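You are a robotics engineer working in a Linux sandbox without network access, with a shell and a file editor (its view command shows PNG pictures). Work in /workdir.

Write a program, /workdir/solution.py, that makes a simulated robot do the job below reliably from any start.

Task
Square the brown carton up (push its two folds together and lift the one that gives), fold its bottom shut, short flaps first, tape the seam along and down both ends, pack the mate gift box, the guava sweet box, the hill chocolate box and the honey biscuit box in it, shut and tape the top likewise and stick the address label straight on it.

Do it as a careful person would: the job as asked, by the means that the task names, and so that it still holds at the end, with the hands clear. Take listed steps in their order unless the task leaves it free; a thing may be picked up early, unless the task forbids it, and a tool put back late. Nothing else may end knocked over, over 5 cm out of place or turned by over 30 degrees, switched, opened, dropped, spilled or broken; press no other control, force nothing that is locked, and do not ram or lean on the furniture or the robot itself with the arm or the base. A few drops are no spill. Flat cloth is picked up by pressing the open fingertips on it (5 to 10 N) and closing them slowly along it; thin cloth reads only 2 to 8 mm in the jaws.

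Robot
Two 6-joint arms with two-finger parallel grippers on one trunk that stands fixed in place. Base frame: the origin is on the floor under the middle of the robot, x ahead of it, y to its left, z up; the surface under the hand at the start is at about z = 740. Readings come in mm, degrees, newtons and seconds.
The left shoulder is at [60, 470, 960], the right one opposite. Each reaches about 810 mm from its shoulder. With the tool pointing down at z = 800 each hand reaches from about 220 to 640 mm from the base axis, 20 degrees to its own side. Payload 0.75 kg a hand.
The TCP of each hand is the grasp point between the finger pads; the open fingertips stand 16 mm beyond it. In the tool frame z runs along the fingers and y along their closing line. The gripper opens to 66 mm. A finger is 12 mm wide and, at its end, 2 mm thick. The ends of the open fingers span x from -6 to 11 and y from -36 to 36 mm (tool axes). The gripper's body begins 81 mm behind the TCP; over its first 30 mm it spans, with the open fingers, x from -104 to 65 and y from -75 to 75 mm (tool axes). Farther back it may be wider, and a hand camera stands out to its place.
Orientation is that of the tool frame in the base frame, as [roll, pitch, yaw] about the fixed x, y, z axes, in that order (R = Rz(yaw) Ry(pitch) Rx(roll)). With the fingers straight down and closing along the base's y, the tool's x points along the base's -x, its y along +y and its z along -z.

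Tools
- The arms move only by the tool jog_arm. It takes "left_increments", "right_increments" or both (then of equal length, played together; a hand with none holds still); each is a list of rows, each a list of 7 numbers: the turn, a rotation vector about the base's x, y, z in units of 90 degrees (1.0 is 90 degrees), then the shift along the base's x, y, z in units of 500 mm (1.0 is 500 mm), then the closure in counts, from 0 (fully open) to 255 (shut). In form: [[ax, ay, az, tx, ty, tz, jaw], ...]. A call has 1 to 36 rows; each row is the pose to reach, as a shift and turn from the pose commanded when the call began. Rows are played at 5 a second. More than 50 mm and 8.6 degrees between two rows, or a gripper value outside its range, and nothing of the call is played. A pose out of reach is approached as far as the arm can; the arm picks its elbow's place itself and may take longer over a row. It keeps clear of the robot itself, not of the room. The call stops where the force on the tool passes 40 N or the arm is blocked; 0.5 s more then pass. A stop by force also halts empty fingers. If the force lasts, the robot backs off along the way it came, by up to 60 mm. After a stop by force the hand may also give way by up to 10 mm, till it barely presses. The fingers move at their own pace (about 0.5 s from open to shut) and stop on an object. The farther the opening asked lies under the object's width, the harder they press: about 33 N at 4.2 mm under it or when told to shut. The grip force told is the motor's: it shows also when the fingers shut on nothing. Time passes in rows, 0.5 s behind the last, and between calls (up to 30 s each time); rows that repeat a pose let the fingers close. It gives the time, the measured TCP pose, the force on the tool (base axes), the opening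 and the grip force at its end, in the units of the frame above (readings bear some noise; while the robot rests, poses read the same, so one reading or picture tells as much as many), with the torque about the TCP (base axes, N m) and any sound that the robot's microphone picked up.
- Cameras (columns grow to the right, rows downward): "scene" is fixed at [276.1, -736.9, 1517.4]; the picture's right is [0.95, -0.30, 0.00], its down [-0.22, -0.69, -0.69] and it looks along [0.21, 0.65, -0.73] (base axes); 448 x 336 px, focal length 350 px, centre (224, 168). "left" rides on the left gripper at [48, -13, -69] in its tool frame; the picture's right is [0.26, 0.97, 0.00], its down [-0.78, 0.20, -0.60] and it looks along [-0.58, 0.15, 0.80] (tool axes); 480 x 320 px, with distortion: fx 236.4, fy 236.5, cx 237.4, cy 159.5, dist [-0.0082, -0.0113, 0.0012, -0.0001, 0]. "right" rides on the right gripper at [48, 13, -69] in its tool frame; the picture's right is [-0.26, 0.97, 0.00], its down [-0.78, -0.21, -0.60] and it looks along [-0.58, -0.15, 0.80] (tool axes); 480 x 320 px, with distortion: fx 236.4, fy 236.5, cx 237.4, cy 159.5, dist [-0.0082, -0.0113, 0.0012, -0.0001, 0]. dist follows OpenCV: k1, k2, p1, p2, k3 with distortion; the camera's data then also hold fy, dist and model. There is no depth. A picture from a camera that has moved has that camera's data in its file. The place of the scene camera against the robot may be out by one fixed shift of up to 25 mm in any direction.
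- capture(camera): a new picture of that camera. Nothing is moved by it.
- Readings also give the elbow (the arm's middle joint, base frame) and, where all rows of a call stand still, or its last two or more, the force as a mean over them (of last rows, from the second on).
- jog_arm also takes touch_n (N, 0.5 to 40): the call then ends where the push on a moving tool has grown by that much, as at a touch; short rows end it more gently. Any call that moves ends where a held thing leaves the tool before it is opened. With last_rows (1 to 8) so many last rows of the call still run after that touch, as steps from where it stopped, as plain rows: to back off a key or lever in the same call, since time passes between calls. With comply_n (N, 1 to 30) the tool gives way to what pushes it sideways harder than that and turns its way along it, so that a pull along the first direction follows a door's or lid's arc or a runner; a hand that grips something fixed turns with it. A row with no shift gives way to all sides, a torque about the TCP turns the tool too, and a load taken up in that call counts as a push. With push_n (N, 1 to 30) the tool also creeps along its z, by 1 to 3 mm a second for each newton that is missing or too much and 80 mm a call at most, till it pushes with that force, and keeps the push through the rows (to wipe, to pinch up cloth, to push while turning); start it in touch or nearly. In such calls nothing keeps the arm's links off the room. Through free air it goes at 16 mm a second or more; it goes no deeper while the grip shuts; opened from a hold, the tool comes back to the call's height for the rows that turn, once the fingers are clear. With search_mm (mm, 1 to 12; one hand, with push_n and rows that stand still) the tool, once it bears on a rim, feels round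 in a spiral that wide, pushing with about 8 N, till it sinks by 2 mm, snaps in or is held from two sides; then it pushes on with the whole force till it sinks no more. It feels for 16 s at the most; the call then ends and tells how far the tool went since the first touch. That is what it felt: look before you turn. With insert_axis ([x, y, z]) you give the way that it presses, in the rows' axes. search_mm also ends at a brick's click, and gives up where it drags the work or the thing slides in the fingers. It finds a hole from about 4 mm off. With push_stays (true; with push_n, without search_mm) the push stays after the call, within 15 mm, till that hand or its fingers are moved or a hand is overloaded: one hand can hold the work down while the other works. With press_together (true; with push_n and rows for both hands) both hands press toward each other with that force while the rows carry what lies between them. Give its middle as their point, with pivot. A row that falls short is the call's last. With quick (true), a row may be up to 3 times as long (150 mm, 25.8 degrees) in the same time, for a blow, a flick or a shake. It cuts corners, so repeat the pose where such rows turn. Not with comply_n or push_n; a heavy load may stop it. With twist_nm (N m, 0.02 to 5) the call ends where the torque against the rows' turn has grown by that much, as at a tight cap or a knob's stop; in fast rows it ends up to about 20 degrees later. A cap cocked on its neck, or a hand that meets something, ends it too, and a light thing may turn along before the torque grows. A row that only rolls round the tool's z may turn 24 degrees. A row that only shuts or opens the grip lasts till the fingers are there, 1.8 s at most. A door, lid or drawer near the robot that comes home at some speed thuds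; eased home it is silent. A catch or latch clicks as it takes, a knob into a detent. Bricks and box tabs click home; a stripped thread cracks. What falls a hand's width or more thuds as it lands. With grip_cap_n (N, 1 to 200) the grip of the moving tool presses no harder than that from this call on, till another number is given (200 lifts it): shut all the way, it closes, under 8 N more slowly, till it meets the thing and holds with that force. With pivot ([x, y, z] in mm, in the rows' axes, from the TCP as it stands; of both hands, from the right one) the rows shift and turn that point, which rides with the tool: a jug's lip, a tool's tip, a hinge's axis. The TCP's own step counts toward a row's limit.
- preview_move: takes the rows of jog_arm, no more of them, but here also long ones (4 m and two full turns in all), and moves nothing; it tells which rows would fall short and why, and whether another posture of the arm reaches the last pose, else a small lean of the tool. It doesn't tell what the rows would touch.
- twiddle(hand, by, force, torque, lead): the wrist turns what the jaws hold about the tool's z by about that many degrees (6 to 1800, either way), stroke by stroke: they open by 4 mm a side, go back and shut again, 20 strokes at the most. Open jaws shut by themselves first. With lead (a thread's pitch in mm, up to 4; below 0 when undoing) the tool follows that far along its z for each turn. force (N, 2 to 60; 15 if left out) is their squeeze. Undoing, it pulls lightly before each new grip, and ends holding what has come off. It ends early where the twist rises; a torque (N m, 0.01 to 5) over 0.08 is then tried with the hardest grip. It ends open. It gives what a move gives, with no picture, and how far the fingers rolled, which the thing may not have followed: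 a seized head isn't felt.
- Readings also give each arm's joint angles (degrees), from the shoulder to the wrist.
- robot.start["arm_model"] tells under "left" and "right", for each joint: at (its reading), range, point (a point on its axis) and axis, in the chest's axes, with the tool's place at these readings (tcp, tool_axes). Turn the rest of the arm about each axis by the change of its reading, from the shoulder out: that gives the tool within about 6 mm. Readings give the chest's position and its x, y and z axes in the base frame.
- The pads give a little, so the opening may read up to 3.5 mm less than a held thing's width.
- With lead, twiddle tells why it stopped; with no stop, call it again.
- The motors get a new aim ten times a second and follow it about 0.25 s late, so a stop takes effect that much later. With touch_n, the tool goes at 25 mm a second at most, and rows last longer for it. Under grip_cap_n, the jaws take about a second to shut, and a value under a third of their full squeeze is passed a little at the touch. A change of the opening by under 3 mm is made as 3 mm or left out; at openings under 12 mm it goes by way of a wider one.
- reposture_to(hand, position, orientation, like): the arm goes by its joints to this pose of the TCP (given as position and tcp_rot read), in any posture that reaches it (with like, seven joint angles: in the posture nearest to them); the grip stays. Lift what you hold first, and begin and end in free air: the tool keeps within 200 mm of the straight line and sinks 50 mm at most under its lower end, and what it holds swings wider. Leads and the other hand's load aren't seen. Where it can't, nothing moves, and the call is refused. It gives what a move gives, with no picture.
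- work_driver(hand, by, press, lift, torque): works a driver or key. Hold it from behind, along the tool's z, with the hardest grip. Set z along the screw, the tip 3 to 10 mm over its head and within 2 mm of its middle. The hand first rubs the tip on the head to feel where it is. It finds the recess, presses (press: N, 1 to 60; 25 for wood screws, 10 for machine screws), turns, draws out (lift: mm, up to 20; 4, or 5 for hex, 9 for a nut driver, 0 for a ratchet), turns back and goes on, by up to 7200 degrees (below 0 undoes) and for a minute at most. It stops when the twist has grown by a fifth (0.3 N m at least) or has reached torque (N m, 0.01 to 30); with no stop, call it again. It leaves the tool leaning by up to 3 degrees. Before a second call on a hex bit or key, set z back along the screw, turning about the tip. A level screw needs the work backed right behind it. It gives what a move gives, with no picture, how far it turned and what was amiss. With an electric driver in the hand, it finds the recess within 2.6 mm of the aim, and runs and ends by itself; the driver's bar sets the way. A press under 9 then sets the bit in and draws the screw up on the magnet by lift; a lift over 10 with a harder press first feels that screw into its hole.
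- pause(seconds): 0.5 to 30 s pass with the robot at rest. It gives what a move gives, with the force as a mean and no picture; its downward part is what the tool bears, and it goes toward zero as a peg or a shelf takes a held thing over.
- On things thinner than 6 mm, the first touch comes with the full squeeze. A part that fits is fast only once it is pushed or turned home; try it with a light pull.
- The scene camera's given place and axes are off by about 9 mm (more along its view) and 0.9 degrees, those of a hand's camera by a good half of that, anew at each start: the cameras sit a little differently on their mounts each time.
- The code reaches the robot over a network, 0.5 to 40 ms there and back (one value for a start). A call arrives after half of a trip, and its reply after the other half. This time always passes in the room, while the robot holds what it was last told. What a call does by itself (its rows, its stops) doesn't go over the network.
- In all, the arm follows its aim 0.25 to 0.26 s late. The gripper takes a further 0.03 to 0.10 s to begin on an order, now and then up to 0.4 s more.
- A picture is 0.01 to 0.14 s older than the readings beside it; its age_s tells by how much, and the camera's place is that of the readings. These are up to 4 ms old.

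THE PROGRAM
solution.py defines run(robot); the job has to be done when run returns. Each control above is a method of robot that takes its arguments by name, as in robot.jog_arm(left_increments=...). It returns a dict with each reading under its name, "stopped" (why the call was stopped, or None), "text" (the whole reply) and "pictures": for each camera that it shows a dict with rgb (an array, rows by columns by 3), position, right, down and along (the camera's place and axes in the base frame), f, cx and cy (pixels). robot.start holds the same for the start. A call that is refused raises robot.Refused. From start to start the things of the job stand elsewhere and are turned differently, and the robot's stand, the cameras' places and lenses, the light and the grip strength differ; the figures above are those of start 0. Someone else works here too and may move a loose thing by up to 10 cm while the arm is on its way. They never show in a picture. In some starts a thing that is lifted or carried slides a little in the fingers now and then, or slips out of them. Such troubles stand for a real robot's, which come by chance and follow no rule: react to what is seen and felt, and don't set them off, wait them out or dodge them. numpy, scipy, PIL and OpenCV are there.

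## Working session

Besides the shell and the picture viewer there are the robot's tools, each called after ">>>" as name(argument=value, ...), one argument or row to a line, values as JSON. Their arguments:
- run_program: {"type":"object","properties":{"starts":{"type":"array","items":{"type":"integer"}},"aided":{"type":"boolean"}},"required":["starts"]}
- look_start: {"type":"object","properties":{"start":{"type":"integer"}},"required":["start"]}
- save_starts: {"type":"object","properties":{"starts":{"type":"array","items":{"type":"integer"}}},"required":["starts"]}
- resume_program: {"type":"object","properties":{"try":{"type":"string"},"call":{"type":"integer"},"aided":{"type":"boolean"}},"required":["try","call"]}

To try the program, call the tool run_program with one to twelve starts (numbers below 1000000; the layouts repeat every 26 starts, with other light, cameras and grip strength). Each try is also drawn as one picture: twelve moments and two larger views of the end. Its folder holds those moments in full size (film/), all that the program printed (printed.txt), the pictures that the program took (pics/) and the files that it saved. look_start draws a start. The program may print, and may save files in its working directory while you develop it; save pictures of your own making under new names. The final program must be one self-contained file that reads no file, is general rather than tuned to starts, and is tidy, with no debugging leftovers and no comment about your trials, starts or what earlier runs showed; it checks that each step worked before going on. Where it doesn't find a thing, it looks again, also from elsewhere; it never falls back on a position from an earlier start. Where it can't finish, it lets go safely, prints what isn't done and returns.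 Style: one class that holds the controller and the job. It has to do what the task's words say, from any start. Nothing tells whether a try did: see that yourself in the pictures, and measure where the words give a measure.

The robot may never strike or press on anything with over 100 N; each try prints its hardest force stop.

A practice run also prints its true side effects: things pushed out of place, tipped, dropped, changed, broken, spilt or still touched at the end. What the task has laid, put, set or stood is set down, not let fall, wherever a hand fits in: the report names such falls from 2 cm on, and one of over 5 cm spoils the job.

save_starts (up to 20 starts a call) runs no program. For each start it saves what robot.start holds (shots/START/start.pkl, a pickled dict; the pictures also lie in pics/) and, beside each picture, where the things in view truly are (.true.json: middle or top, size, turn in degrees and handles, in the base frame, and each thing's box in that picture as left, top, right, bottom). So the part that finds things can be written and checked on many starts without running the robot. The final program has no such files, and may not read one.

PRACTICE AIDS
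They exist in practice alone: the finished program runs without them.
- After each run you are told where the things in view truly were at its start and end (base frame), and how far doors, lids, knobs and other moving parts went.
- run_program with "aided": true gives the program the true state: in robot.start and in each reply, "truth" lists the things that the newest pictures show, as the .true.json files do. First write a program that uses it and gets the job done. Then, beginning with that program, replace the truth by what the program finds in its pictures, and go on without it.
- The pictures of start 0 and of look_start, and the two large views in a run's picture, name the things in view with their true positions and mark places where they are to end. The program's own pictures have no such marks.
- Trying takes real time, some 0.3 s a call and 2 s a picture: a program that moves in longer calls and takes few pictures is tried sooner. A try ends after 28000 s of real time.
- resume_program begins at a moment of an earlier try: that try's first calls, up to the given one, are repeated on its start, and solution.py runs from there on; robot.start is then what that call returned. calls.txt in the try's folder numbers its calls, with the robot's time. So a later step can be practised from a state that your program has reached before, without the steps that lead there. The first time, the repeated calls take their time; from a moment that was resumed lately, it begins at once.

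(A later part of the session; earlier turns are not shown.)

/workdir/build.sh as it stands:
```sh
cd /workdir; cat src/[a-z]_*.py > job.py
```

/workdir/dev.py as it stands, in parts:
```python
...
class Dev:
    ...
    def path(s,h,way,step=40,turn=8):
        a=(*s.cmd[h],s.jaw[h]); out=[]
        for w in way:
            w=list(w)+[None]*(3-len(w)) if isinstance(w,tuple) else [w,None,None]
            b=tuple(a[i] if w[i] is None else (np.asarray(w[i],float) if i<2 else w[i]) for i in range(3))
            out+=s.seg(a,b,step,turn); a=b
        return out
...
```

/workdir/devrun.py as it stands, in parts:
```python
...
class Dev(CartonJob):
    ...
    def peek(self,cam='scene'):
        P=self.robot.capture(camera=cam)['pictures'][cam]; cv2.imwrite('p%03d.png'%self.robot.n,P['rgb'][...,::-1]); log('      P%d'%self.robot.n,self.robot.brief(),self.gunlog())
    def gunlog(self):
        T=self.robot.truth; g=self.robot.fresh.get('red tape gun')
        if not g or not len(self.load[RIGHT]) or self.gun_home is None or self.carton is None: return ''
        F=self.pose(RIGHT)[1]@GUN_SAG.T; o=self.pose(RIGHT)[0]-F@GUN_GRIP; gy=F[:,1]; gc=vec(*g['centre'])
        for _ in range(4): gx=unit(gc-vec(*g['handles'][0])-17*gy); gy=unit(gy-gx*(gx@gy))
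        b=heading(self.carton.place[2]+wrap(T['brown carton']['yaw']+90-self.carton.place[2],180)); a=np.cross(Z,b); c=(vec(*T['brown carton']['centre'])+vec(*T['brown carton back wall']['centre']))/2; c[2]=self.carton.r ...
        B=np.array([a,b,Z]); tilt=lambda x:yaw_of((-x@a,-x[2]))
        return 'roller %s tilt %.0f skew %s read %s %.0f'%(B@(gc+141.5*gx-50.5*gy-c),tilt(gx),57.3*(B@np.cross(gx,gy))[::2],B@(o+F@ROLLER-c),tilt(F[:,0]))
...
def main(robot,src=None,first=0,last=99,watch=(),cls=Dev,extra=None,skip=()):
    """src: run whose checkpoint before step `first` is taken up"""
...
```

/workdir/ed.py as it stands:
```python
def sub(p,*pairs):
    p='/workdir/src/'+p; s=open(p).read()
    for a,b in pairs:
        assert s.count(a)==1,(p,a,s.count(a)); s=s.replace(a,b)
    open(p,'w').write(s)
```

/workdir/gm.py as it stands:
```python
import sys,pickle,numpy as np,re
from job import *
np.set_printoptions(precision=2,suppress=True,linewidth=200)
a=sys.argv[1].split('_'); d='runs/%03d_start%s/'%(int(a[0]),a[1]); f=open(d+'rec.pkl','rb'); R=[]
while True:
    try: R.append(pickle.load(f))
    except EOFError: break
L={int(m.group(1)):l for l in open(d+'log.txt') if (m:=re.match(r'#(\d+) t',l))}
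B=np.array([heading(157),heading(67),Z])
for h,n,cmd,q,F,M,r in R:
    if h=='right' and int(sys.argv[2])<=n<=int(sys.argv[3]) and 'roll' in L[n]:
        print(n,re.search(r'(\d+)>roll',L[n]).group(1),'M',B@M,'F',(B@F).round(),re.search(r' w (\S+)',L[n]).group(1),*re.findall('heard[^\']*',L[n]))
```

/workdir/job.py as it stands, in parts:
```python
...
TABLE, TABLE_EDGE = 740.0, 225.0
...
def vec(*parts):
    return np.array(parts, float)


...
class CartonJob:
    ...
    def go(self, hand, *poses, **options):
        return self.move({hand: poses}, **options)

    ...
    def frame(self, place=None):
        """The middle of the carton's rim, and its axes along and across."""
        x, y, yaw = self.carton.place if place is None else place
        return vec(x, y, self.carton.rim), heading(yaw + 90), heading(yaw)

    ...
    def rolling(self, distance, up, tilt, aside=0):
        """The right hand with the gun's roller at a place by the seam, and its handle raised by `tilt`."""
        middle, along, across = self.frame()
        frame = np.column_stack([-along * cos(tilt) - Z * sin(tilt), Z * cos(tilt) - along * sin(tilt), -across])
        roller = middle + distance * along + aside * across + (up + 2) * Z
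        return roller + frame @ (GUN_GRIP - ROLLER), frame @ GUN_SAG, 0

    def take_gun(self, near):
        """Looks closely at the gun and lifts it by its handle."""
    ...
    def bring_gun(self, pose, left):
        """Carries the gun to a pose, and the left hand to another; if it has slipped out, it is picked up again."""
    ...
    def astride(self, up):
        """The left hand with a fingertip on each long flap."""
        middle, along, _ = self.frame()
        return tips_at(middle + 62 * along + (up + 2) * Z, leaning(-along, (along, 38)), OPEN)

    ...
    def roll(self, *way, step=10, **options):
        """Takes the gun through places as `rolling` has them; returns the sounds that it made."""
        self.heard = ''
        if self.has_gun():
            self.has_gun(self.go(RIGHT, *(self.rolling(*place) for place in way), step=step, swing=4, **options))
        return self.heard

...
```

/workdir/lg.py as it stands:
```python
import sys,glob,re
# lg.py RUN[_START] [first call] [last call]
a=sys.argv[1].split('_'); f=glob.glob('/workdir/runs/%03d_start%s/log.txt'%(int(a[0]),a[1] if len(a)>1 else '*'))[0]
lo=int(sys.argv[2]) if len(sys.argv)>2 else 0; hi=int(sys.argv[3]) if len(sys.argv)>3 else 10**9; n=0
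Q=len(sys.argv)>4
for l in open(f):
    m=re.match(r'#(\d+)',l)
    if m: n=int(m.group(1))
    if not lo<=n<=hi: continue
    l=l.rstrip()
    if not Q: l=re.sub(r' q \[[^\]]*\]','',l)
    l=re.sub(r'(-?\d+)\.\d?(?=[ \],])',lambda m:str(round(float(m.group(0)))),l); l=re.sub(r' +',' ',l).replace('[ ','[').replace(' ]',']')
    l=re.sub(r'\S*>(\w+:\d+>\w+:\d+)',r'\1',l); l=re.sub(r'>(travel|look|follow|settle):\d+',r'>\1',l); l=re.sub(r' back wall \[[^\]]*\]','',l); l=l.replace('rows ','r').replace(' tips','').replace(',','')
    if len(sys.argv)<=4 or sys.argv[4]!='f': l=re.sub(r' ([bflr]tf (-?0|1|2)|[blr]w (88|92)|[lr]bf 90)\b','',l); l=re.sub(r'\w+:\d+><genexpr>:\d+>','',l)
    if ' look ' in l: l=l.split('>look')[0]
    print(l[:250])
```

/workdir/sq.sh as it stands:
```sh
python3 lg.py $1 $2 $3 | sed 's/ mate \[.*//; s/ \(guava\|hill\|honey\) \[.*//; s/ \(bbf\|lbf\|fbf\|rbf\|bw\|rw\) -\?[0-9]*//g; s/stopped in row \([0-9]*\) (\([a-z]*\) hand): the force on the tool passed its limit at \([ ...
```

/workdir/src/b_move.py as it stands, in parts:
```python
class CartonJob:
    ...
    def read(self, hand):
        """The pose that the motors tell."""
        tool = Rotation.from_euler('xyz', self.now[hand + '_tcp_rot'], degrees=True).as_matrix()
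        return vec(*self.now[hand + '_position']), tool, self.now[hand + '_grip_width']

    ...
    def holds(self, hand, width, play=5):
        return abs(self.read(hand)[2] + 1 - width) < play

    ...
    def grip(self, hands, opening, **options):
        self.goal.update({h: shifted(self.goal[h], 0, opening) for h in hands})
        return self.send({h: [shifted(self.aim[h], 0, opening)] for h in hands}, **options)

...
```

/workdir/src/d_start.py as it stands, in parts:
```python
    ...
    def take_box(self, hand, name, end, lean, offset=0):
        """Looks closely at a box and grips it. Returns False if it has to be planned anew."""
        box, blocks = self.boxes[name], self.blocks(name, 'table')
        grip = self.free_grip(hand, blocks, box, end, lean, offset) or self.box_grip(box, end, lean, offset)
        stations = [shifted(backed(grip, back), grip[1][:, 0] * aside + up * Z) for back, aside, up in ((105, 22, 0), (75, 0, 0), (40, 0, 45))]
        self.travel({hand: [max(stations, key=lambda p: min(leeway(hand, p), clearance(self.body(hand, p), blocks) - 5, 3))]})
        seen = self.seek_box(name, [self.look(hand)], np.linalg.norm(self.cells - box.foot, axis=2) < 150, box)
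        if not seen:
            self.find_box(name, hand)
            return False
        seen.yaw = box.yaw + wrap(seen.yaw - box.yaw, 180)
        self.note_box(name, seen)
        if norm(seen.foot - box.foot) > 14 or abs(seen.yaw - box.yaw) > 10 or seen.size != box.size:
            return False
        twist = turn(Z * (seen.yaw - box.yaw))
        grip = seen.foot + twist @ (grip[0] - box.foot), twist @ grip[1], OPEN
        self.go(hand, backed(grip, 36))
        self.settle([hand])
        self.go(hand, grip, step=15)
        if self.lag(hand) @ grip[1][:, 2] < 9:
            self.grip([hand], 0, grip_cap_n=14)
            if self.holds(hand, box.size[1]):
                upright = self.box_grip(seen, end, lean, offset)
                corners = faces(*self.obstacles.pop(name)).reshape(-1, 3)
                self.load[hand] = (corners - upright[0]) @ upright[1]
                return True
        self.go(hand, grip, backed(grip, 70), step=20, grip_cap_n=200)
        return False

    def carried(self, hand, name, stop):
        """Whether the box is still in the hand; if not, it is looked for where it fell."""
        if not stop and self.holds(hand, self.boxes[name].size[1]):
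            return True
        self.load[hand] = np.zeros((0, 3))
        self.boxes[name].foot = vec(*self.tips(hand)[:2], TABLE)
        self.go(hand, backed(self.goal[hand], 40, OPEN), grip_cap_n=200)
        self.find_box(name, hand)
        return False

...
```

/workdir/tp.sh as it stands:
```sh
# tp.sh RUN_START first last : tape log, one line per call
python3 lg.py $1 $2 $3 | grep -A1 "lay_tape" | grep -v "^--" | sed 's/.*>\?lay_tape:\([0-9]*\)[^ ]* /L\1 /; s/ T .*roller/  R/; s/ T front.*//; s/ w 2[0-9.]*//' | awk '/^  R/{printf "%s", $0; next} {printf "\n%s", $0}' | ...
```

```bash
cd /workdir; sh build.sh; cat mock.py | head -70; cat mall.sh; sh sq.sh 090_8 11 60 150 | head -50
```

```text
"""kinematic dry run of job.py: python3 mock.py START..."""
import sys,pickle,json,traceback,time
sys.path.insert(0,'/workdir')
from job import *
import job
np.set_printoptions(precision=0,suppress=True,linewidth=200)
def where(): return '>'.join('%s:%d'%(f.name,f.lineno) for f in traceback.extract_stack() if f.filename.endswith('job.py') and f.name not in('go','move','grip','send','run','<lambda>','<genexpr>'))[-70:]
def truth(s):
    T={}
    for k in (s,):
        for c in ['scene','left','right']:
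            for t in json.load(open(f'/workdir/shots/{k}/pics/000_{c}.true.json'))['things']: T[t['name']]=t
    return T
from scipy.spatial import cKDTree
def _box(x,y,d): return np.array(list(itertools.product(*[np.linspace(a,b,2+int((b-a)/9)) for a,b in (x,y,d)])))
_fix=np.vstack([_box((-22,22),(-78,78),(90,121)),_box((-125,-22),(-25,25),(109,156)),_box((42,65),(-22,22),(83,110)),_box((-30,30),(-30,30),(121,240))])
def dense(pose):
    F=[(x*(6+.4*min(d,57)),sd*(pose[2]/2+y*(2+.5*min(d,57))),d) for d in range(0,80,8) for x in (-1,0,1) for y in (0,1) for sd in (-1,1)]
    return (np.vstack([F,_fix])*(1,1,-1)+Z*16)@pose[1].T+pose[0]
def hands(a,b):
    A,B=dense(a),dense(b); d,i=cKDTree(A).query(B); k=d.argmin(); return d[k]-20,'left part',(A[i[k]]-a[0])@a[1],'right part',(B[k]-b[0])@b[1],'left at',a[0]
class Rob:
    class Refused(Exception): pass
    def __init__(s,n):
        s.start=pickle.load(open(f'/workdir/shots/{n}/start.pkl','rb')); s.r={k:v for k,v in s.start.items() if k!='pictures'}; s.t=0; s.calls=0; s.pics=0; s.j=None; s.seen=set()
        s.cmd={h:(vec(*s.r[h+'_position'])+Z*8,np.diag([-1.,1,-1]),66) for h in HANDS}
    def warn(s,kind,*a):
        w=where()
        if '_gun:' in w and kind in('right gun','right table'): return
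        if 'drag_flat' in w and 'table' in kind or kind=='hands' and a[0]>-4: return
        if (w,kind) not in s.seen: s.seen.add((w,kind)); print('  ',w,kind,*a)
    def put(s,h,pose,q):
        p=nudged(h,pose,q,sag(q)); s.cmd[h]=pose
        s.r[h+'_position']=p[0]; s.r[h+'_tcp_rot']=Rotation.from_matrix(p[1]).as_euler('xyz',degrees=True); s.r[h+'_grip_width']=pose[2]; s.r[h+'_joint angles']=np.insert(q,2,0)
    def out(s): s.calls+=1; return dict(s.r,stopped=None,text="heard: rip",time_s=s.t)
    def jog_arm(s,**kw):
        c0=dict(s.cmd); hs=[h for h in HANDS if h+'_increments' in kw]; n=len(kw[hs[0]+'_increments']); worst={}
        for k in range(n):
            for h in hs:
                w=np.array(kw[h+'_increments'][k]); pose=(c0[h][0]+w[3:6]*500,turn(w[:3]*90)@c0[h][1],66*(1-w[6]/255)); f=3 if kw.get('quick') else 1
                assert steps(s.cmd[h],pose,50*f,8.6*f)<=1,'row too long'
                q0=np.delete(s.r[h+'_joint angles'],2); fl=min((False,True),key=lambda f:np.abs(inverse(h,pose,f)-q0).sum()); q=inverse(h,pose,fl)
                def note(kind,v,*a):
                    if v<0 and v<worst.get(kind,(0,))[0]: worst[kind]=(round(v),)+a
                note(h+' reach',leeway(h,pose,fl)-1.5,pose[0],q); note(h+' jump',60-np.abs(q-q0).max(),q0,q)
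                s.put(h,pose,q); P=s.j.body(h,pose)
                for name,b in s.j.obstacles.items():
                    if name=='table': note(h+' table',clearance(P[8:],[b])+6,pose[0])
                    elif 'take_box' in where() and 'box' in name: pass
                    elif name!='carton' or kw.get('quick'): note(h+' '+name,clearance(P,[b])+(0 if name!='carton' else 6),pose[0])
            if norm(s.cmd[LEFT][0]-s.cmd[RIGHT][0])<400: note('hands',*hands(s.cmd[LEFT],s.cmd[RIGHT]))
        for k,v in worst.items(): s.warn(k,*v)
        s.t+=n*.2+.5; return s.out()
    def reposture_to(s,hand,position,orientation,like):
        pose=(vec(*position),Rotation.from_euler('xyz',orientation,degrees=True).as_matrix(),s.cmd[hand][2]); q=np.delete(like,2)
        if leeway(hand,pose,q[4]<0)<2: s.warn('repost reach',q)
        s.put(hand,pose,q); s.t+=4; return s.out()
    def pause(s,seconds): s.t+=seconds; return s.out()
import os; RETRY=os.environ.get('RETRY')
class Dry(CartonJob):
    def look(self,hand): self.robot.pics+=1; return SimpleNamespace(hand=hand)
    def holds(self,*a): return True
    def lag(self,hand): return -heading(self.flat[2])*20 if 'pinch_folds' in where() and 'settle' not in where() else np.zeros(3)
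    def tips(self,hand,side=0):
        p=super().tips(hand,side)
        if 'turn_over' in where(): p=p-SIDE[hand]*Y*50
        if 'drag_flat' in where(): p[2]=TABLE+12
        if 'raise_fold' in where() and hand==RIGHT: p=p+heading(self.flat[2])*18
        if 'pinch_folds' in where(): p[2]=max(p[2],TABLE); p=p+heading(self.flat[2])*18*(hand==RIGHT and p[2]>744)
        return p
cd /workdir; seq 0 25 | xargs -P 2 -I{} sh -c 'python3 mock.py {} > /tmp/m{}.txt'
#13 t11 survey:690>travel r4 | l [342 278 1030] lag [-1 2 2] F [-7 4 -3] w 66 | r [348 -544 1032] lag [0 2 3] F [-3 0 0] w 65.9
 fit survey:693>study:701 [368 -198 -80] -> [348 -178 -78] sd [4 4 1] agree 0.95
 fit survey:693>study:715 [348 -178 -78 302 -79 11 376 154 157 444 -97 26 445 26 30] -> [350 -180 -79 304 -81 12 378 155 157 446 -100 26 449 23 30] sd
 fit study:719>seek_label:762 [608 -56 30] -> [607 -54 29] sd [1 0 1] agree 0.75
 fit study:720>seek_gun:784 [523 -657 6] -> [515 -660 8] sd [0 1 0] agree 0.87
== step 1 make room: call 15 sim 11 wall 55
#16 t15 take_box:869>travel r4 | l [356 163 860] lag [2 1 1] F [1 0 2] w 65.9
#18 t16 park:923>take_box:880 r3 | l [375 157 791] lag [2 -1 1] F [-6 5 1] w 65.9
#19 t17 park:923>take_box:882 r3 | l [377 156 756] lag [0 -1 0] F [1 -1 2] w 65.9
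#20 t19 park:923>take_box:884 r1 | l [376 156 754] lag [0 -1 2] F [1 -1 3] w 53.3
#21 t21 park:924>travel r9 | l [329 167 811] lag [1 -2 5] F [6 -5 -6] w 53.3
#22 t23 park:925 r4 | l [329 166 754] lag [1 -1 0] F [-1 2 6] w 53.3
#23 t24 park:926>put_box:904 r1 | l [328 167 751] lag [2 -2 3] F [-1 2 3] w 65.9
#24 t25 park:927 r3 | l [329 166 814] lag [1 -1 2] F [0 1 -4] w 65.9
#25 t26 take_box:869>travel r4 | l [459 51 863] lag [1 -3 2] F [-8 9 0] w 65.9
#27 t27 park:923>take_box:880 r3 | l [445 31 796] lag [0 -1 2] F [0 1 2] w 65.9
#28 t28 park:923>take_box:882 r3 | l [449 28 760] lag [-1 -2 2] F [-8 9 2] w 65.9
#29 t30 park:923>take_box:884 r1 | l [449 26 760] lag [-1 -1 2] F [-8 9 2] w 54.7
#30 t32 park:924>travel r7 | l [466 153 817] lag [0 -2 5] F [9 -7 -4] w 54.7
#31 t33 park:925 r4 | l [467 152 761] lag [-2 -2 -1] F [-1 0 6] w 54.0
#32 t34 park:926>put_box:904 r1 | l [466 152 757] lag [-1 -2 3] F [0 0 3] w 65.9
#33 t35 park:927 r3 | l [467 152 818] lag [-2 -2 4] F [0 0 -4] w 65.9
#34 t37 take_box:869>travel r7 | l [345 -43 851] lag [2 -1 3] F [-8 10 0] w 65.9
#36 t38 park:923>take_box:880 r3 | l [311 -68 793] lag [1 -1 2] F [0 1 2] w 65.9
#37 t39 take_box:881>settle r1 | l [312 -69 794] lag [0 0 1] F [-7 9 0] w 65.9
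#38 t40 park:923>take_box:882 r3 | l [306 -80 762] lag [0 0 0] F [-6 11 2] w 65.9
#39 t41 park:923>take_box:884 r1 | l [306 -81 762] lag [-1 0 0] F [-6 11 2] w 59.4
#40 t43 park:923>take_box:890 r5 | l [320 -58 825] lag [-1 0 1] F [6 -10 -2] w 65.9
#41 t44 take_box:869>travel r2 | l [349 -39 850] lag [-2 -4 4] F [-1 0 -5] w 65.9
#43 t45 park:923>take_box:880 r3 | l [311 -69 795] lag [1 0 0] F [0 -1 2] w 65.9
#44 t46 park:923>take_box:882 r3 | l [305 -80 759] lag [1 -2 3] F [-5 9 3] w 65.9
#45 t47 park:923>take_box:884 r1 | l [305 -81 759] lag [0 0 3] F [-6 10 3] w 59.8
#46 t49 park:923>take_box:890 r5 | l [318 -58 824] lag [1 0 3] F [6 -11 -2] w 65.9
#47 t50 take_box:869>travel r2 | l [349 -43 854] lag [-2 -1 0] F [-2 1 -3] w 65.9
#49 t51 park:923>take_box:880 r3 | l [312 -69 794] lag [0 0 1] F [0 0 2] w 65.9
#50 t53 park:923>take_box:882 r3 | l [304 -81 760] lag [0 0 2] F [-5 11 2] w 65.9
#51 t54 park:923>take_box:884 r1 | l [305 -83 761] lag [0 2 1] F [-2 3 3] w 59.8
#52 t55 park:923>take_box:890 r5 | l [318 -58 823] lag [0 -1 4] F [7 -10 -2] w 65.9
#53 t56 take_box:869>travel r2 | l [352 -41 850] lag [-6 -3 3] F [-1 0 -4] w 65.9
#55 t58 park:923>take_box:880 r3 | l [312 -69 794] lag [0 -1 2] F [2 0 0] w 65.9
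#56 t59 park:923>take_box:882 r3 | l [305 -80 760] lag [0 -2 2] F [-7 10 2] w 65.9
#57 t60 park:923>take_box:884 r1 | l [305 -81 760] lag [0 -1 2] F [-5 9 2] w 60.1
#58 t61 park:923>take_box:890 r5 | l [318 -58 824] lag [1 0 3] F [7 -11 -2] w 65.9
#59 t62 take_box:869>travel r2 | l [350 -42 850] lag [-2 -3 3] F [1 0 -4] w 65.9
```

```bash
cd /workdir; sh tp.sh 090_6 243 273 175; python3 gm.py 090_6 243 273 | cut -c1-80
```

```text
L1326 r7 | l [307 -73 934] lag [4 9 -18] F [0 -1 13] w 65.0  R [-163 -61 25] tilt 86 skew [0 0] read [-162 -65 24] 87
L1329 r5 | r [531 -144 1056] lag [6 0 13] F [12 7 -1]  R [-146 -5 -60] tilt 87 skew [0 1] read [-146 -8 -60] 87
L1330 r7 | r [500 -137 1060] lag [-11 19 9] F [14 2 -2]  R [-137 -7 -58] tilt 80 skew [2 0] read [-122 -11 -56] 85
L1331 r7 | r [496 -134 1107] lag [-9 17 10] F [-3 -6 -9] ['heard: rip']  R [-136 -7 -11] tilt 78 skew [2 1] read [-121 -10 -10] 83
L1332 r14 | r [371 -78 1114] lag [2 2 -3] F [5 5 4] ['heard: rip']  R [-72 1 12] tilt 55 skew [0 0] read [-67 -2 11] 58
L1333 r18 | l [377 -16 964] lag [-1 2 0] F [1 0 3] w 55.7  R [-71 -1 12] tilt 55 skew [0 0] read [-66 -3 11] 58
L1334 r4 | l [377 -23 937] lag [-1 8 -22] F [2 -1 15] w 55.7  R [-73 0 12] tilt 55 skew [0 0] read [-66 -3 11] 58
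L1335 r19 | r [143 13 1073] lag [3 1 -2] F [2 -7 0] ['heard: rip rip rip']  R [114 -2 12] tilt 32 skew [0 0] read [118 -4 10] 35
L1338 r3 | r [125 20 1064] lag [7 0 3] F [0 -4 -3]  R [135 -3 0] tilt 33 skew [0 0] read [136 -6 2] 35
L1342 r11 | r [131 17 1013] lag [25 -3 6] F [-6 2 0] ['heard: rip']  R [136 1 -60] tilt 37 skew [-2 0] read [128 -2 -48] 34
L1344 r10 | r [170 5 1052] lag [7 0 10] F [0 2 -9] ['heard: snap']  R [149 0 -55] tilt 57 skew [0 0] read [140 -4 -46] 54
L1345 r12 | r [102 -74 1168] lag [6 -1 6] F [-1 7 0]  R [197 -96 56] tilt 61 skew [0 0] read [185 -103 64] 58
L1348 r3 | l [375 -15 980] lag [1 0 0] F [-2 2 -3] w 55.7  R [195 -99 56] tilt 61 skew [0 0] read [184 -104 64] 58

254 1329 M [ 0.08  0.16 -0.01] F [-8. 11. -1.] 21.8
255 1330 M [ 0.05 -0.76  0.08] F [-12.   7.  -2.] 22.1
256 1331 M [-0.1  -0.69  0.02] F [-0. -7. -9.] 22.1 heard: rip
257 1332 M [ 0.18 -0.26  0.06] F [-2.  7.  4.] 21.8 heard: rip
260 1335 M [ 0.12 -0.56  0.12] F [-4. -6. -0.] 21.8 heard: rip, rip, rip
261 1338 M [-0.03  0.16  0.  ] F [-2. -4. -3.] 21.8
262 1342 M [ 0.2   1.   -0.18] F [ 6. -1.  0.] 22.4 heard: rip
263 1344 M [-0.15  0.25 -0.03] F [ 0.  2. -9.] 22.1 heard: snap
264 1345 M [0.04 0.36 0.12] F [ 3.  6. -0.] 22.1
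```

```bash
cd /workdir; sh tp.sh 090_17 195 235 175; python3 gm.py 090_17 195 235 | cut -c1-80; ls runs/090_start6/film | head -20
```

```text
L1348 r3 | l [381 -16 978] lag [1 -2 2] F [0 0 -4] w 56.0  R [191 -86 53] tilt 65 skew [-1 -2] read [181 -102 62] 58

00_0s.png
01_26s.png
02_50s.png
03_75s.png
04_98s.png
05_124s.png
06_149s.png
07_186s.png
08_231s.png
09_288s.png
10_362s.png
11_409s.png
```

```bash
cd /workdir; sh tp.sh 090_17 156 196 175; python3 gm.py 090_17 156 196 | cut -c1-80
```

```text
L1326 r7 | l [311 -71 937] lag [3 6 -22] F [-2 -1 16] w 65.0  R [-172 -54 22] tilt 87 skew [1 -2] read [-168 -66 22] 87
L1329 r5 | r [540 -156 1055] lag [-2 1 13] F [13 5 -1]  R [-156 3 -60] tilt 87 skew [1 -1] read [-154 -9 -60] 87
L1330 r7 | r [503 -139 1058] lag [-12 13 10] F [14 4 -1]  R [-136 2 -60] tilt 81 skew [2 -1] read [-119 -8 -58] 85
L1331 r7 | r [497 -135 1104] lag [-10 10 12] F [-5 -6 -9]  R [-136 6 -14] tilt 79 skew [2 -1] read [-117 -6 -12] 84
L1347 r6 | r [532 -217 1134] lag [-4 1 12] F [12 4 2]  R [-175 -52 16] tilt 87 skew [1 -2] read [-171 -66 19] 87
L1348 r3 | l [310 -64 978] lag [4 0 2] F [1 0 -3] w 66.1  R [-176 -56 16] tilt 87 skew [1 -2] read [-172 -68 18] 87
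L1326 r7 | l [311 -70 937] lag [4 5 -21] F [-2 0 14] w 65.0  R [-175 -54 16] tilt 87 skew [1 -2] read [-171 -67 18] 87
L1329 r5 | r [538 -155 1055] lag [-1 1 14] F [12 6 -1]  R [-156 6 -62] tilt 87 skew [0 -2] read [-153 -8 -60] 87
L1330 r8 | r [499 -137 1058] lag [-13 13 10] F [13 3 -1]  R [-137 4 -61] tilt 80 skew [2 -2] read [-116 -8 -57] 85
L1331 r7 | r [494 -134 1103] lag [-10 11 13] F [-3 -5 -8]  R [-136 5 -16] tilt 78 skew [1 -2] read [-113 -7 -13] 84
L1347 r6 | r [531 -218 1134] lag [-4 2 12] F [11 4 1]  R [-176 -55 15] tilt 87 skew [1 -2] read [-172 -68 19] 87
L1348 r3 | l [309 -65 978] lag [5 1 2] F [0 -1 -3] w 66.1  R [-173 -55 15] tilt 88 skew [1 -2] read [-172 -69 19] 87
L1326 r7 | l [311 -70 937] lag [4 6 -21] F [-2 -1 15] w 65.2  R [-175 -54 15] tilt 87 skew [1 -2] read [-172 -68 19] 87
L1329 r5 | r [538 -155 1055] lag [-1 0 14] F [12 5 -1]  R [-156 4 -64] tilt 87 skew [1 -1] read [-153 -8 -60] 87
L1330 r8 | r [495 -135 1058] lag [-13 13 10] F [14 3 -2]  R [-136 4 -64] tilt 79 skew [1 -1] read [-113 -7 -58] 85
L1331 r7 | r [490 -133 1106] lag [-11 12 10] F [-4 -7 -8] ['heard: rip']  R [-137 5 -15] tilt 77 skew [2 -1] read [-112 -7 -10] 83
L1332 r15 | r [379 -80 1114] lag [-3 0 -2] F [5 5 4] ['heard: rip']  R [-92 10 12] tilt 53 skew [-1 -2] read [-72 -1 10] 58
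L1333 r18 | l [381 -17 963] lag [1 -2 1] F [1 -1 2] w 56.0  R [-91 11 12] tilt 54 skew [-1 -3] read [-72 -2 11] 57
L1334 r4 | l [382 -24 940] lag [0 5 -25] F [3 -2 17] w 56.0  R [-91 12 12] tilt 54 skew [-1 -3] read [-72 -1 11] 57
L1335 r19 | r [152 20 1067] lag [1 0 3] F [2 -8 -3] ['heard: rip rip rip']  R [97 6 12] tilt 32 skew [-2 -1] read [116 -5 2] 36
L1338 r3 | r [141 26 1062] lag [-2 0 4] F [3 -7 -2]  R [106 6 12] tilt 30 skew [-1 -1] read [124 -5 2] 34
L1338 r1 | r [136 28 1062] lag [-1 1 4] F [3 -8 -3]  R [111 6 13] tilt 30 skew [-1 -1] read [129 -5 2] 34
L1338 r1 | r [132 30 1062] lag [-1 0 4] F [3 -7 -2]  R [116 7 13] tilt 30 skew [-1 -1] read [134 -5 2] 34
L1338 r1 | r [127 33 1063] lag [-1 0 4] F [3 -8 -3]  R [122 9 12] tilt 31 skew [-2 -1] read [139 -4 2] 34
L1338 r1 | r [121 34 1058] lag [0 1 8] F [3 -8 -5]  R [143 5 -8] tilt 37 skew [-2 0] read [146 -7 -3] 34
L1338 r1 | r [116 36 1057] lag [0 0 8] F [4 -9 -5]  R [148 6 -10] tilt 37 skew [-2 -1] read [152 -6 -4] 34
L1342 r12 | r [135 28 1012] lag [13 -2 7] F [-4 2 0] ['heard: snap rip']  R [138 14 -64] tilt 41 skew [-4 -2] read [131 -2 -49] 34
L1344 r12 | r [160 19 1051] lag [0 1 11] F [2 -7 -7] ['heard: snap']  R [167 10 -58] tilt 60 skew [-1 -2] read [158 -5 -48] 54
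L1345 r11 | r [109 -64 1166] lag [2 -3 8] F [0 8 0]  R [190 -85 53] tilt 64 skew [-1 -2] read [182 -101 62] 58
L1348 r3 | l [381 -16 978] lag [1 -2 2] F [0 0 -4] w 56.0  R [191 -86 53] tilt 65 skew [-1 -2] read [181 -102 62] 58

165 1329 M [ 0.07  0.12 -0.01] F [-10.  10.  -1.] 21.8
166 1330 M [ 0.07 -0.5   0.1 ] F [-11.   9.  -1.] 22.4
167 1331 M [-0.07 -0.37  0.  ] F [ 2. -7. -9.] 22.7
168 1347 M [-0.01  0.05 -0.11] F [-10.   8.   2.] 21.8
172 1329 M [ 0.1   0.13 -0.06] F [-9. 10. -1.] 21.8
173 1330 M [ 0.09 -0.48  0.13] F [-11.   8.  -1.] 22.7
174 1331 M [-0.13 -0.47  0.07] F [ 1. -6. -8.] 23.0
175 1347 M [-0.01  0.   -0.13] F [-9.  8.  1.] 21.8
179 1329 M [ 0.12  0.15 -0.01] F [-9. 10. -1.] 21.8
180 1330 M [ 0.01 -0.71  0.05] F [-12.   8.  -2.] 23.0
181 1331 M [-0.08 -0.5   0.08] F [ 1. -8. -8.] 23.0 heard: rip
182 1332 M [ 0.2  -0.27  0.05] F [-2.  7.  4.] 22.4 heard: rip
185 1335 M [ 0.1  -0.1   0.05] F [-5. -6. -3.] 22.4 heard: rip, rip, rip
186 1338 M [ 0.08 -0.1   0.11] F [-6. -5. -2.] 22.4
187 1338 M [ 0.03 -0.1   0.06] F [-6. -6. -3.] 22.4
188 1338 M [ 0.03 -0.12  0.15] F [-5. -5. -2.] 22.4
189 1338 M [-0.03 -0.06  0.05] F [-6. -6. -3.] 22.4
190 1338 M [-0.03  0.26  0.12] F [-6. -7. -5.] 22.1
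191 1338 M [-0.05  0.28  0.17] F [-7. -7. -5.] 22.1
192 1342 M [ 0.15  0.91 -0.19] F [ 5.  1. -0.] 23.0 heard: snap, rip
193 1344 M [-0.02  0.2  -0.09] F [-4. -6. -7.] 23.0 heard: snap
194 1345 M [0.06 0.31 0.18] F [ 3.  7. -0.] 22.7
```

View /workdir/runs/090_start6/film/10_362s.png

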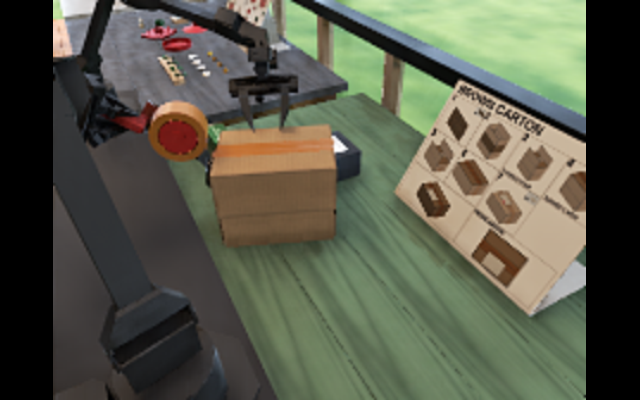

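```bash
cd /workdir; PYTHONPATH=. python3 - <<'E'
from ed import sub
sub('d_start.py',("if self.holds(hand, box.size[1]):","if self.holds(hand, box.size[1] + 2, 7):"),
 ("if not stop and self.holds(hand, self.boxes[name].size[1]):","if not stop and self.holds(hand, self.boxes[name].size[1] + 2, 7):"))
E
sh build.sh
cat > solution.py <<'E'
import sys; sys.path.insert(0,'/workdir'); from devrun import *
DEEP=9
class T(Dev):
    def on_handle(s,up,opening):
        return super().on_handle(up-DEEP,opening)
    def st(s,tag):
        s.peek('right'); m=vec(*s.now['right_moment'])@s.frame()[2]
        say(tag,'M %.2f w %.1f ff %.1f'%(m,s.read(RIGHT)[2],s.now['right_finger_force']),s.gunlog(),s.heard)
    def tape(s,tab):
        s.take_gun(vec(450,-520,TABLE)); s.gun_home=s.gun; s.st('lifted')
        s.grip([RIGHT],0,grip_cap_n=14); s.go(RIGHT,s.goal[RIGHT],hold=3); s.st('cap14')
        s.grip([RIGHT],0,grip_cap_n=200); s.st('cap200')
        s.bring_gun(s.rolling(-175,30,86,-60),s.astride(75)); s.go(LEFT,s.astride(40),s.astride(-14),step=15)
        s.roll((-160,-10,90),(-158,-47,100),step=30); s.st('free')
        for press in (20,30,40,50,62,75):
            s.roll((press-136,-47,100,6),hold=2); s.st(press)
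        s.roll((-61,-20,100,6),step=6); s.st('rise')
def run(robot): main(robot,src=90,first=6,last=6,cls=T)
E
```

```text
(no output)
```

>>> resume_program(
  try="090_start17",
  call=156,
  aided=true,
)

```text
start 17: the program ran to its end; ended at 241 s after 30 calls; force stops 3, the hardest at 50 N; side effects: parcel back bottom is still touched; parcel front bottom is still touched; parcel gun is still touched; picture: runs/093_start17/film.png
truly, at the start (base frame, mm): brown carton middle [370.0, -215.0, 742.0], turned -90.0 degrees; mate gift box middle [280.0, -25.0, 760.0], turned 0.0 degrees; brown carton inside top [325.0, -215.0, 828.0], turned -90.0 degrees; guava sweet box middle [278.0, 112.0, 757.0], turned -129.0 degrees; hill chocolate box middle [422.0, 80.0, 753.0], turned 162.0 degrees; honey biscuit box middle [446.0, 164.0, 760.0], turned 9.0 degrees; address label middle [540.0, 30.0, 815.0], turned -90.0 degrees; brown carton back top flap middle [464.0, -385.0, 752.0], turned to 0.0 degrees (shut 90.0, open 0.0); brown carton back wall middle [370.0, -385.0, 752.0], turned to 178.0 degrees (shut 90.0, open 0.0); brown carton back bottom flap middle [276.0, -385.0, 752.0], turned to 0.0 degrees (shut 90.0, open 0.0); brown carton front top flap middle [464.0, -215.0, 742.0], turned to 0.0 degrees (shut 90.0, open 0.0); brown carton left top flap middle [460.0, -180.0, 749.0], turned to 0.0 degrees (shut 90.0, open 0.0); brown carton left wall middle [370.0, -180.0, 749.0], turned to 2.0 degrees (shut 90.0, open 0.0); leaflet middle [749.0, -350.0, 873.0], turned -90.0 degrees; brown carton front bottom flap middle [276.0, -215.0, 742.0], turned to 0.0 degrees (shut 90.0, open 0.0); brown carton left bottom flap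 middle [280.0, -180.0, 749.0], turned to 0.0 degrees (shut 90.0, open 0.0)
truly, at the end (base frame, mm): brown carton middle [413.0, -13.0, 876.0], turned 156.0 degrees; mate gift box middle [560.0, 185.0, 760.0], turned 90.0 degrees; brown carton inside top [377.0, -92.0, 921.0], turned 156.0 degrees; guava sweet box middle [255.0, 165.0, 767.0], turned -134.0 degrees; hill chocolate box middle [333.0, 254.0, 753.0], turned 120.0 degrees; honey biscuit box middle [446.0, 164.0, 760.0], turned 9.0 degrees; address label middle [540.0, 30.0, 815.0], turned -90.0 degrees; brown carton right bottom flap middle [302.0, -60.0, 923.0], turned to 89.8 degrees (shut 90.0, open 0.0); brown carton back bottom flap middle [353.0, -129.0, 928.0], turned to 88.7 degrees (shut 90.0, open 0.0); red tape gun middle [527.0, -179.0, 1008.0], turned -88.0 degrees; brown carton right wall middle [263.0, -40.0, 876.0], turned to 87.7 degrees (shut 90.0, open 0.0); brown carton front bottom flap middle [395.0, -53.0, 927.0], turned to 90.1 degrees (shut 90.0, open 0.0); brown carton left bottom flap middle [447.0, -122.0, 923.0], turned to 89.8 degrees (shut 90.0, open 0.0); brown carton right top flap middle [263.0, -40.0, 787.0], turned to -0.0 degrees (shut 90.0, open 0.0); brown carton left wall middle [485.0, -142.0, 876.0], turned to 87.7 degrees (shut 90.0, open 0.0); brown carton back top flap middle [336.0, -167.0, 783.0], turned to 1.9 degrees (shut 90.0, open 0.0)
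truly, parts that move: brown carton back top flap turns from 90 (shut) to 0 (open) degrees: 0 at the start, -6.3 to 6.2 on the way, 1.9 at the end; brown carton back wall turns from 90 (shut) to 0 (open) degrees: 178 at the start, 45 to 178 on the way, 92.3 at the end; brown carton back bottom flap turns from 90 (shut) to 0 (open) degrees: 0 at the start, -2.8 to 88.7 on the way, 88.7 at the end; brown carton front top flap turns from 90 (shut) to 0 (open) degrees: 0 at the start, -0.4 to 2.5 on the way, 1.3 at the end; brown carton left top flap turns from 90 (shut) to 0 (open) degrees: 0 at the start, -0.8 to 10.5 on the way, 1.3 at the end; brown carton left wall turns from 90 (shut) to 0 (open) degrees: 2 at the start, 2 to 135 on the way, 87.7 at the end; brown carton front bottom flap turns from 90 (shut) to 0 (open) degrees: 0 at the start, -2.5 to 90.1 on the way, 90.1 at the end; brown carton left bottom flap turns from 90 (shut) to 0 (open) degrees: 0 at the start, -0.8 to 100.2 on the way, 89.8 at the end
== step 6 tape the bottom: call 156, sim 209, wall 0
lifted M 0.14 w 21.8 ff 20.9 roller [-390.2 -474.9  -44.8] tilt 17 skew [-12.2  55.5] read [-388.2 -480.6  -58.8] 19 
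cap14 M 0.20 w 21.8 ff 12.6 roller [-390.  -473.8  -41.5] tilt 17 skew [-11.8  55.6] read [-388.3 -479.3  -57.1] 19 
cap200 M 0.15 w 21.8 ff 21.2 roller [-389.7 -474.   -42.8] tilt 17 skew [-12.2  55.5] read [-388.5 -479.7  -56.8] 19 
free M -0.02 w 21.8 ff 21.0 roller [-158.7  -25.4  -53.7] tilt 100 skew [0.4 4. ] read [-154.6   -9.2  -55.9] 100 
20 M -0.44 w 21.8 ff 21.1 roller [-136.2  -22.6  -56.2] tilt 99 skew [1.4 3.8] read [-130.3   -6.8  -57.8] 99 
30 M -0.52 w 22.7 ff 21.1 roller [-134.5  -25.4  -58.8] tilt 96 skew [1.5 4.1] read [-122.2   -7.6  -57.6] 99 
40 M -0.53 w 23.2 ff 21.1 roller [-135.5  -25.   -62.3] tilt 93 skew [1.7 3.9] read [-113.6   -7.3  -58.2] 99 
50 M -0.91 w 23.5 ff 21.1 roller [-136.5  -26.6  -62.7] tilt 92 skew [2.3 3.9] read [-112.6   -8.5  -58.3] 98 
62 M -1.10 w 24.4 ff 20.8 roller [-136.9  -28.3  -64.2] tilt 89 skew [1.9 4.5] read [-101.5   -7.6  -58.3] 98 
75 M -1.02 w 26.6 ff 20.7  
rise M -1.02 w 26.6 ff 20.7  
== end: call 186, sim 241, wall 142 {'jog_arm': 129, 'capture': 13}
```

```bash
cd /workdir; ls runs/093_start17/p*.png | tr '\n' ' '; python3 - <<'E'
import cv2,glob,numpy as np
f=sorted(glob.glob('runs/093_start17/p1*.png'))
I=[cv2.imread(f[k]) for k in (0,3,6,8)]
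cv2.imwrite('view/a.png',np.vstack([np.hstack(I[:2]),np.hstack(I[2:])]))
E
```

```text
runs/093_start17/p164.png runs/093_start17/p167.png runs/093_start17/p169.png runs/093_start17/p173.png runs/093_start17/p175.png runs/093_start17/p177.png runs/093_start17/p179.png runs/093_start17/p181.png runs/093_start17/p183.png runs/093_start17/p185.png runs/093_start17/p186.png 
```

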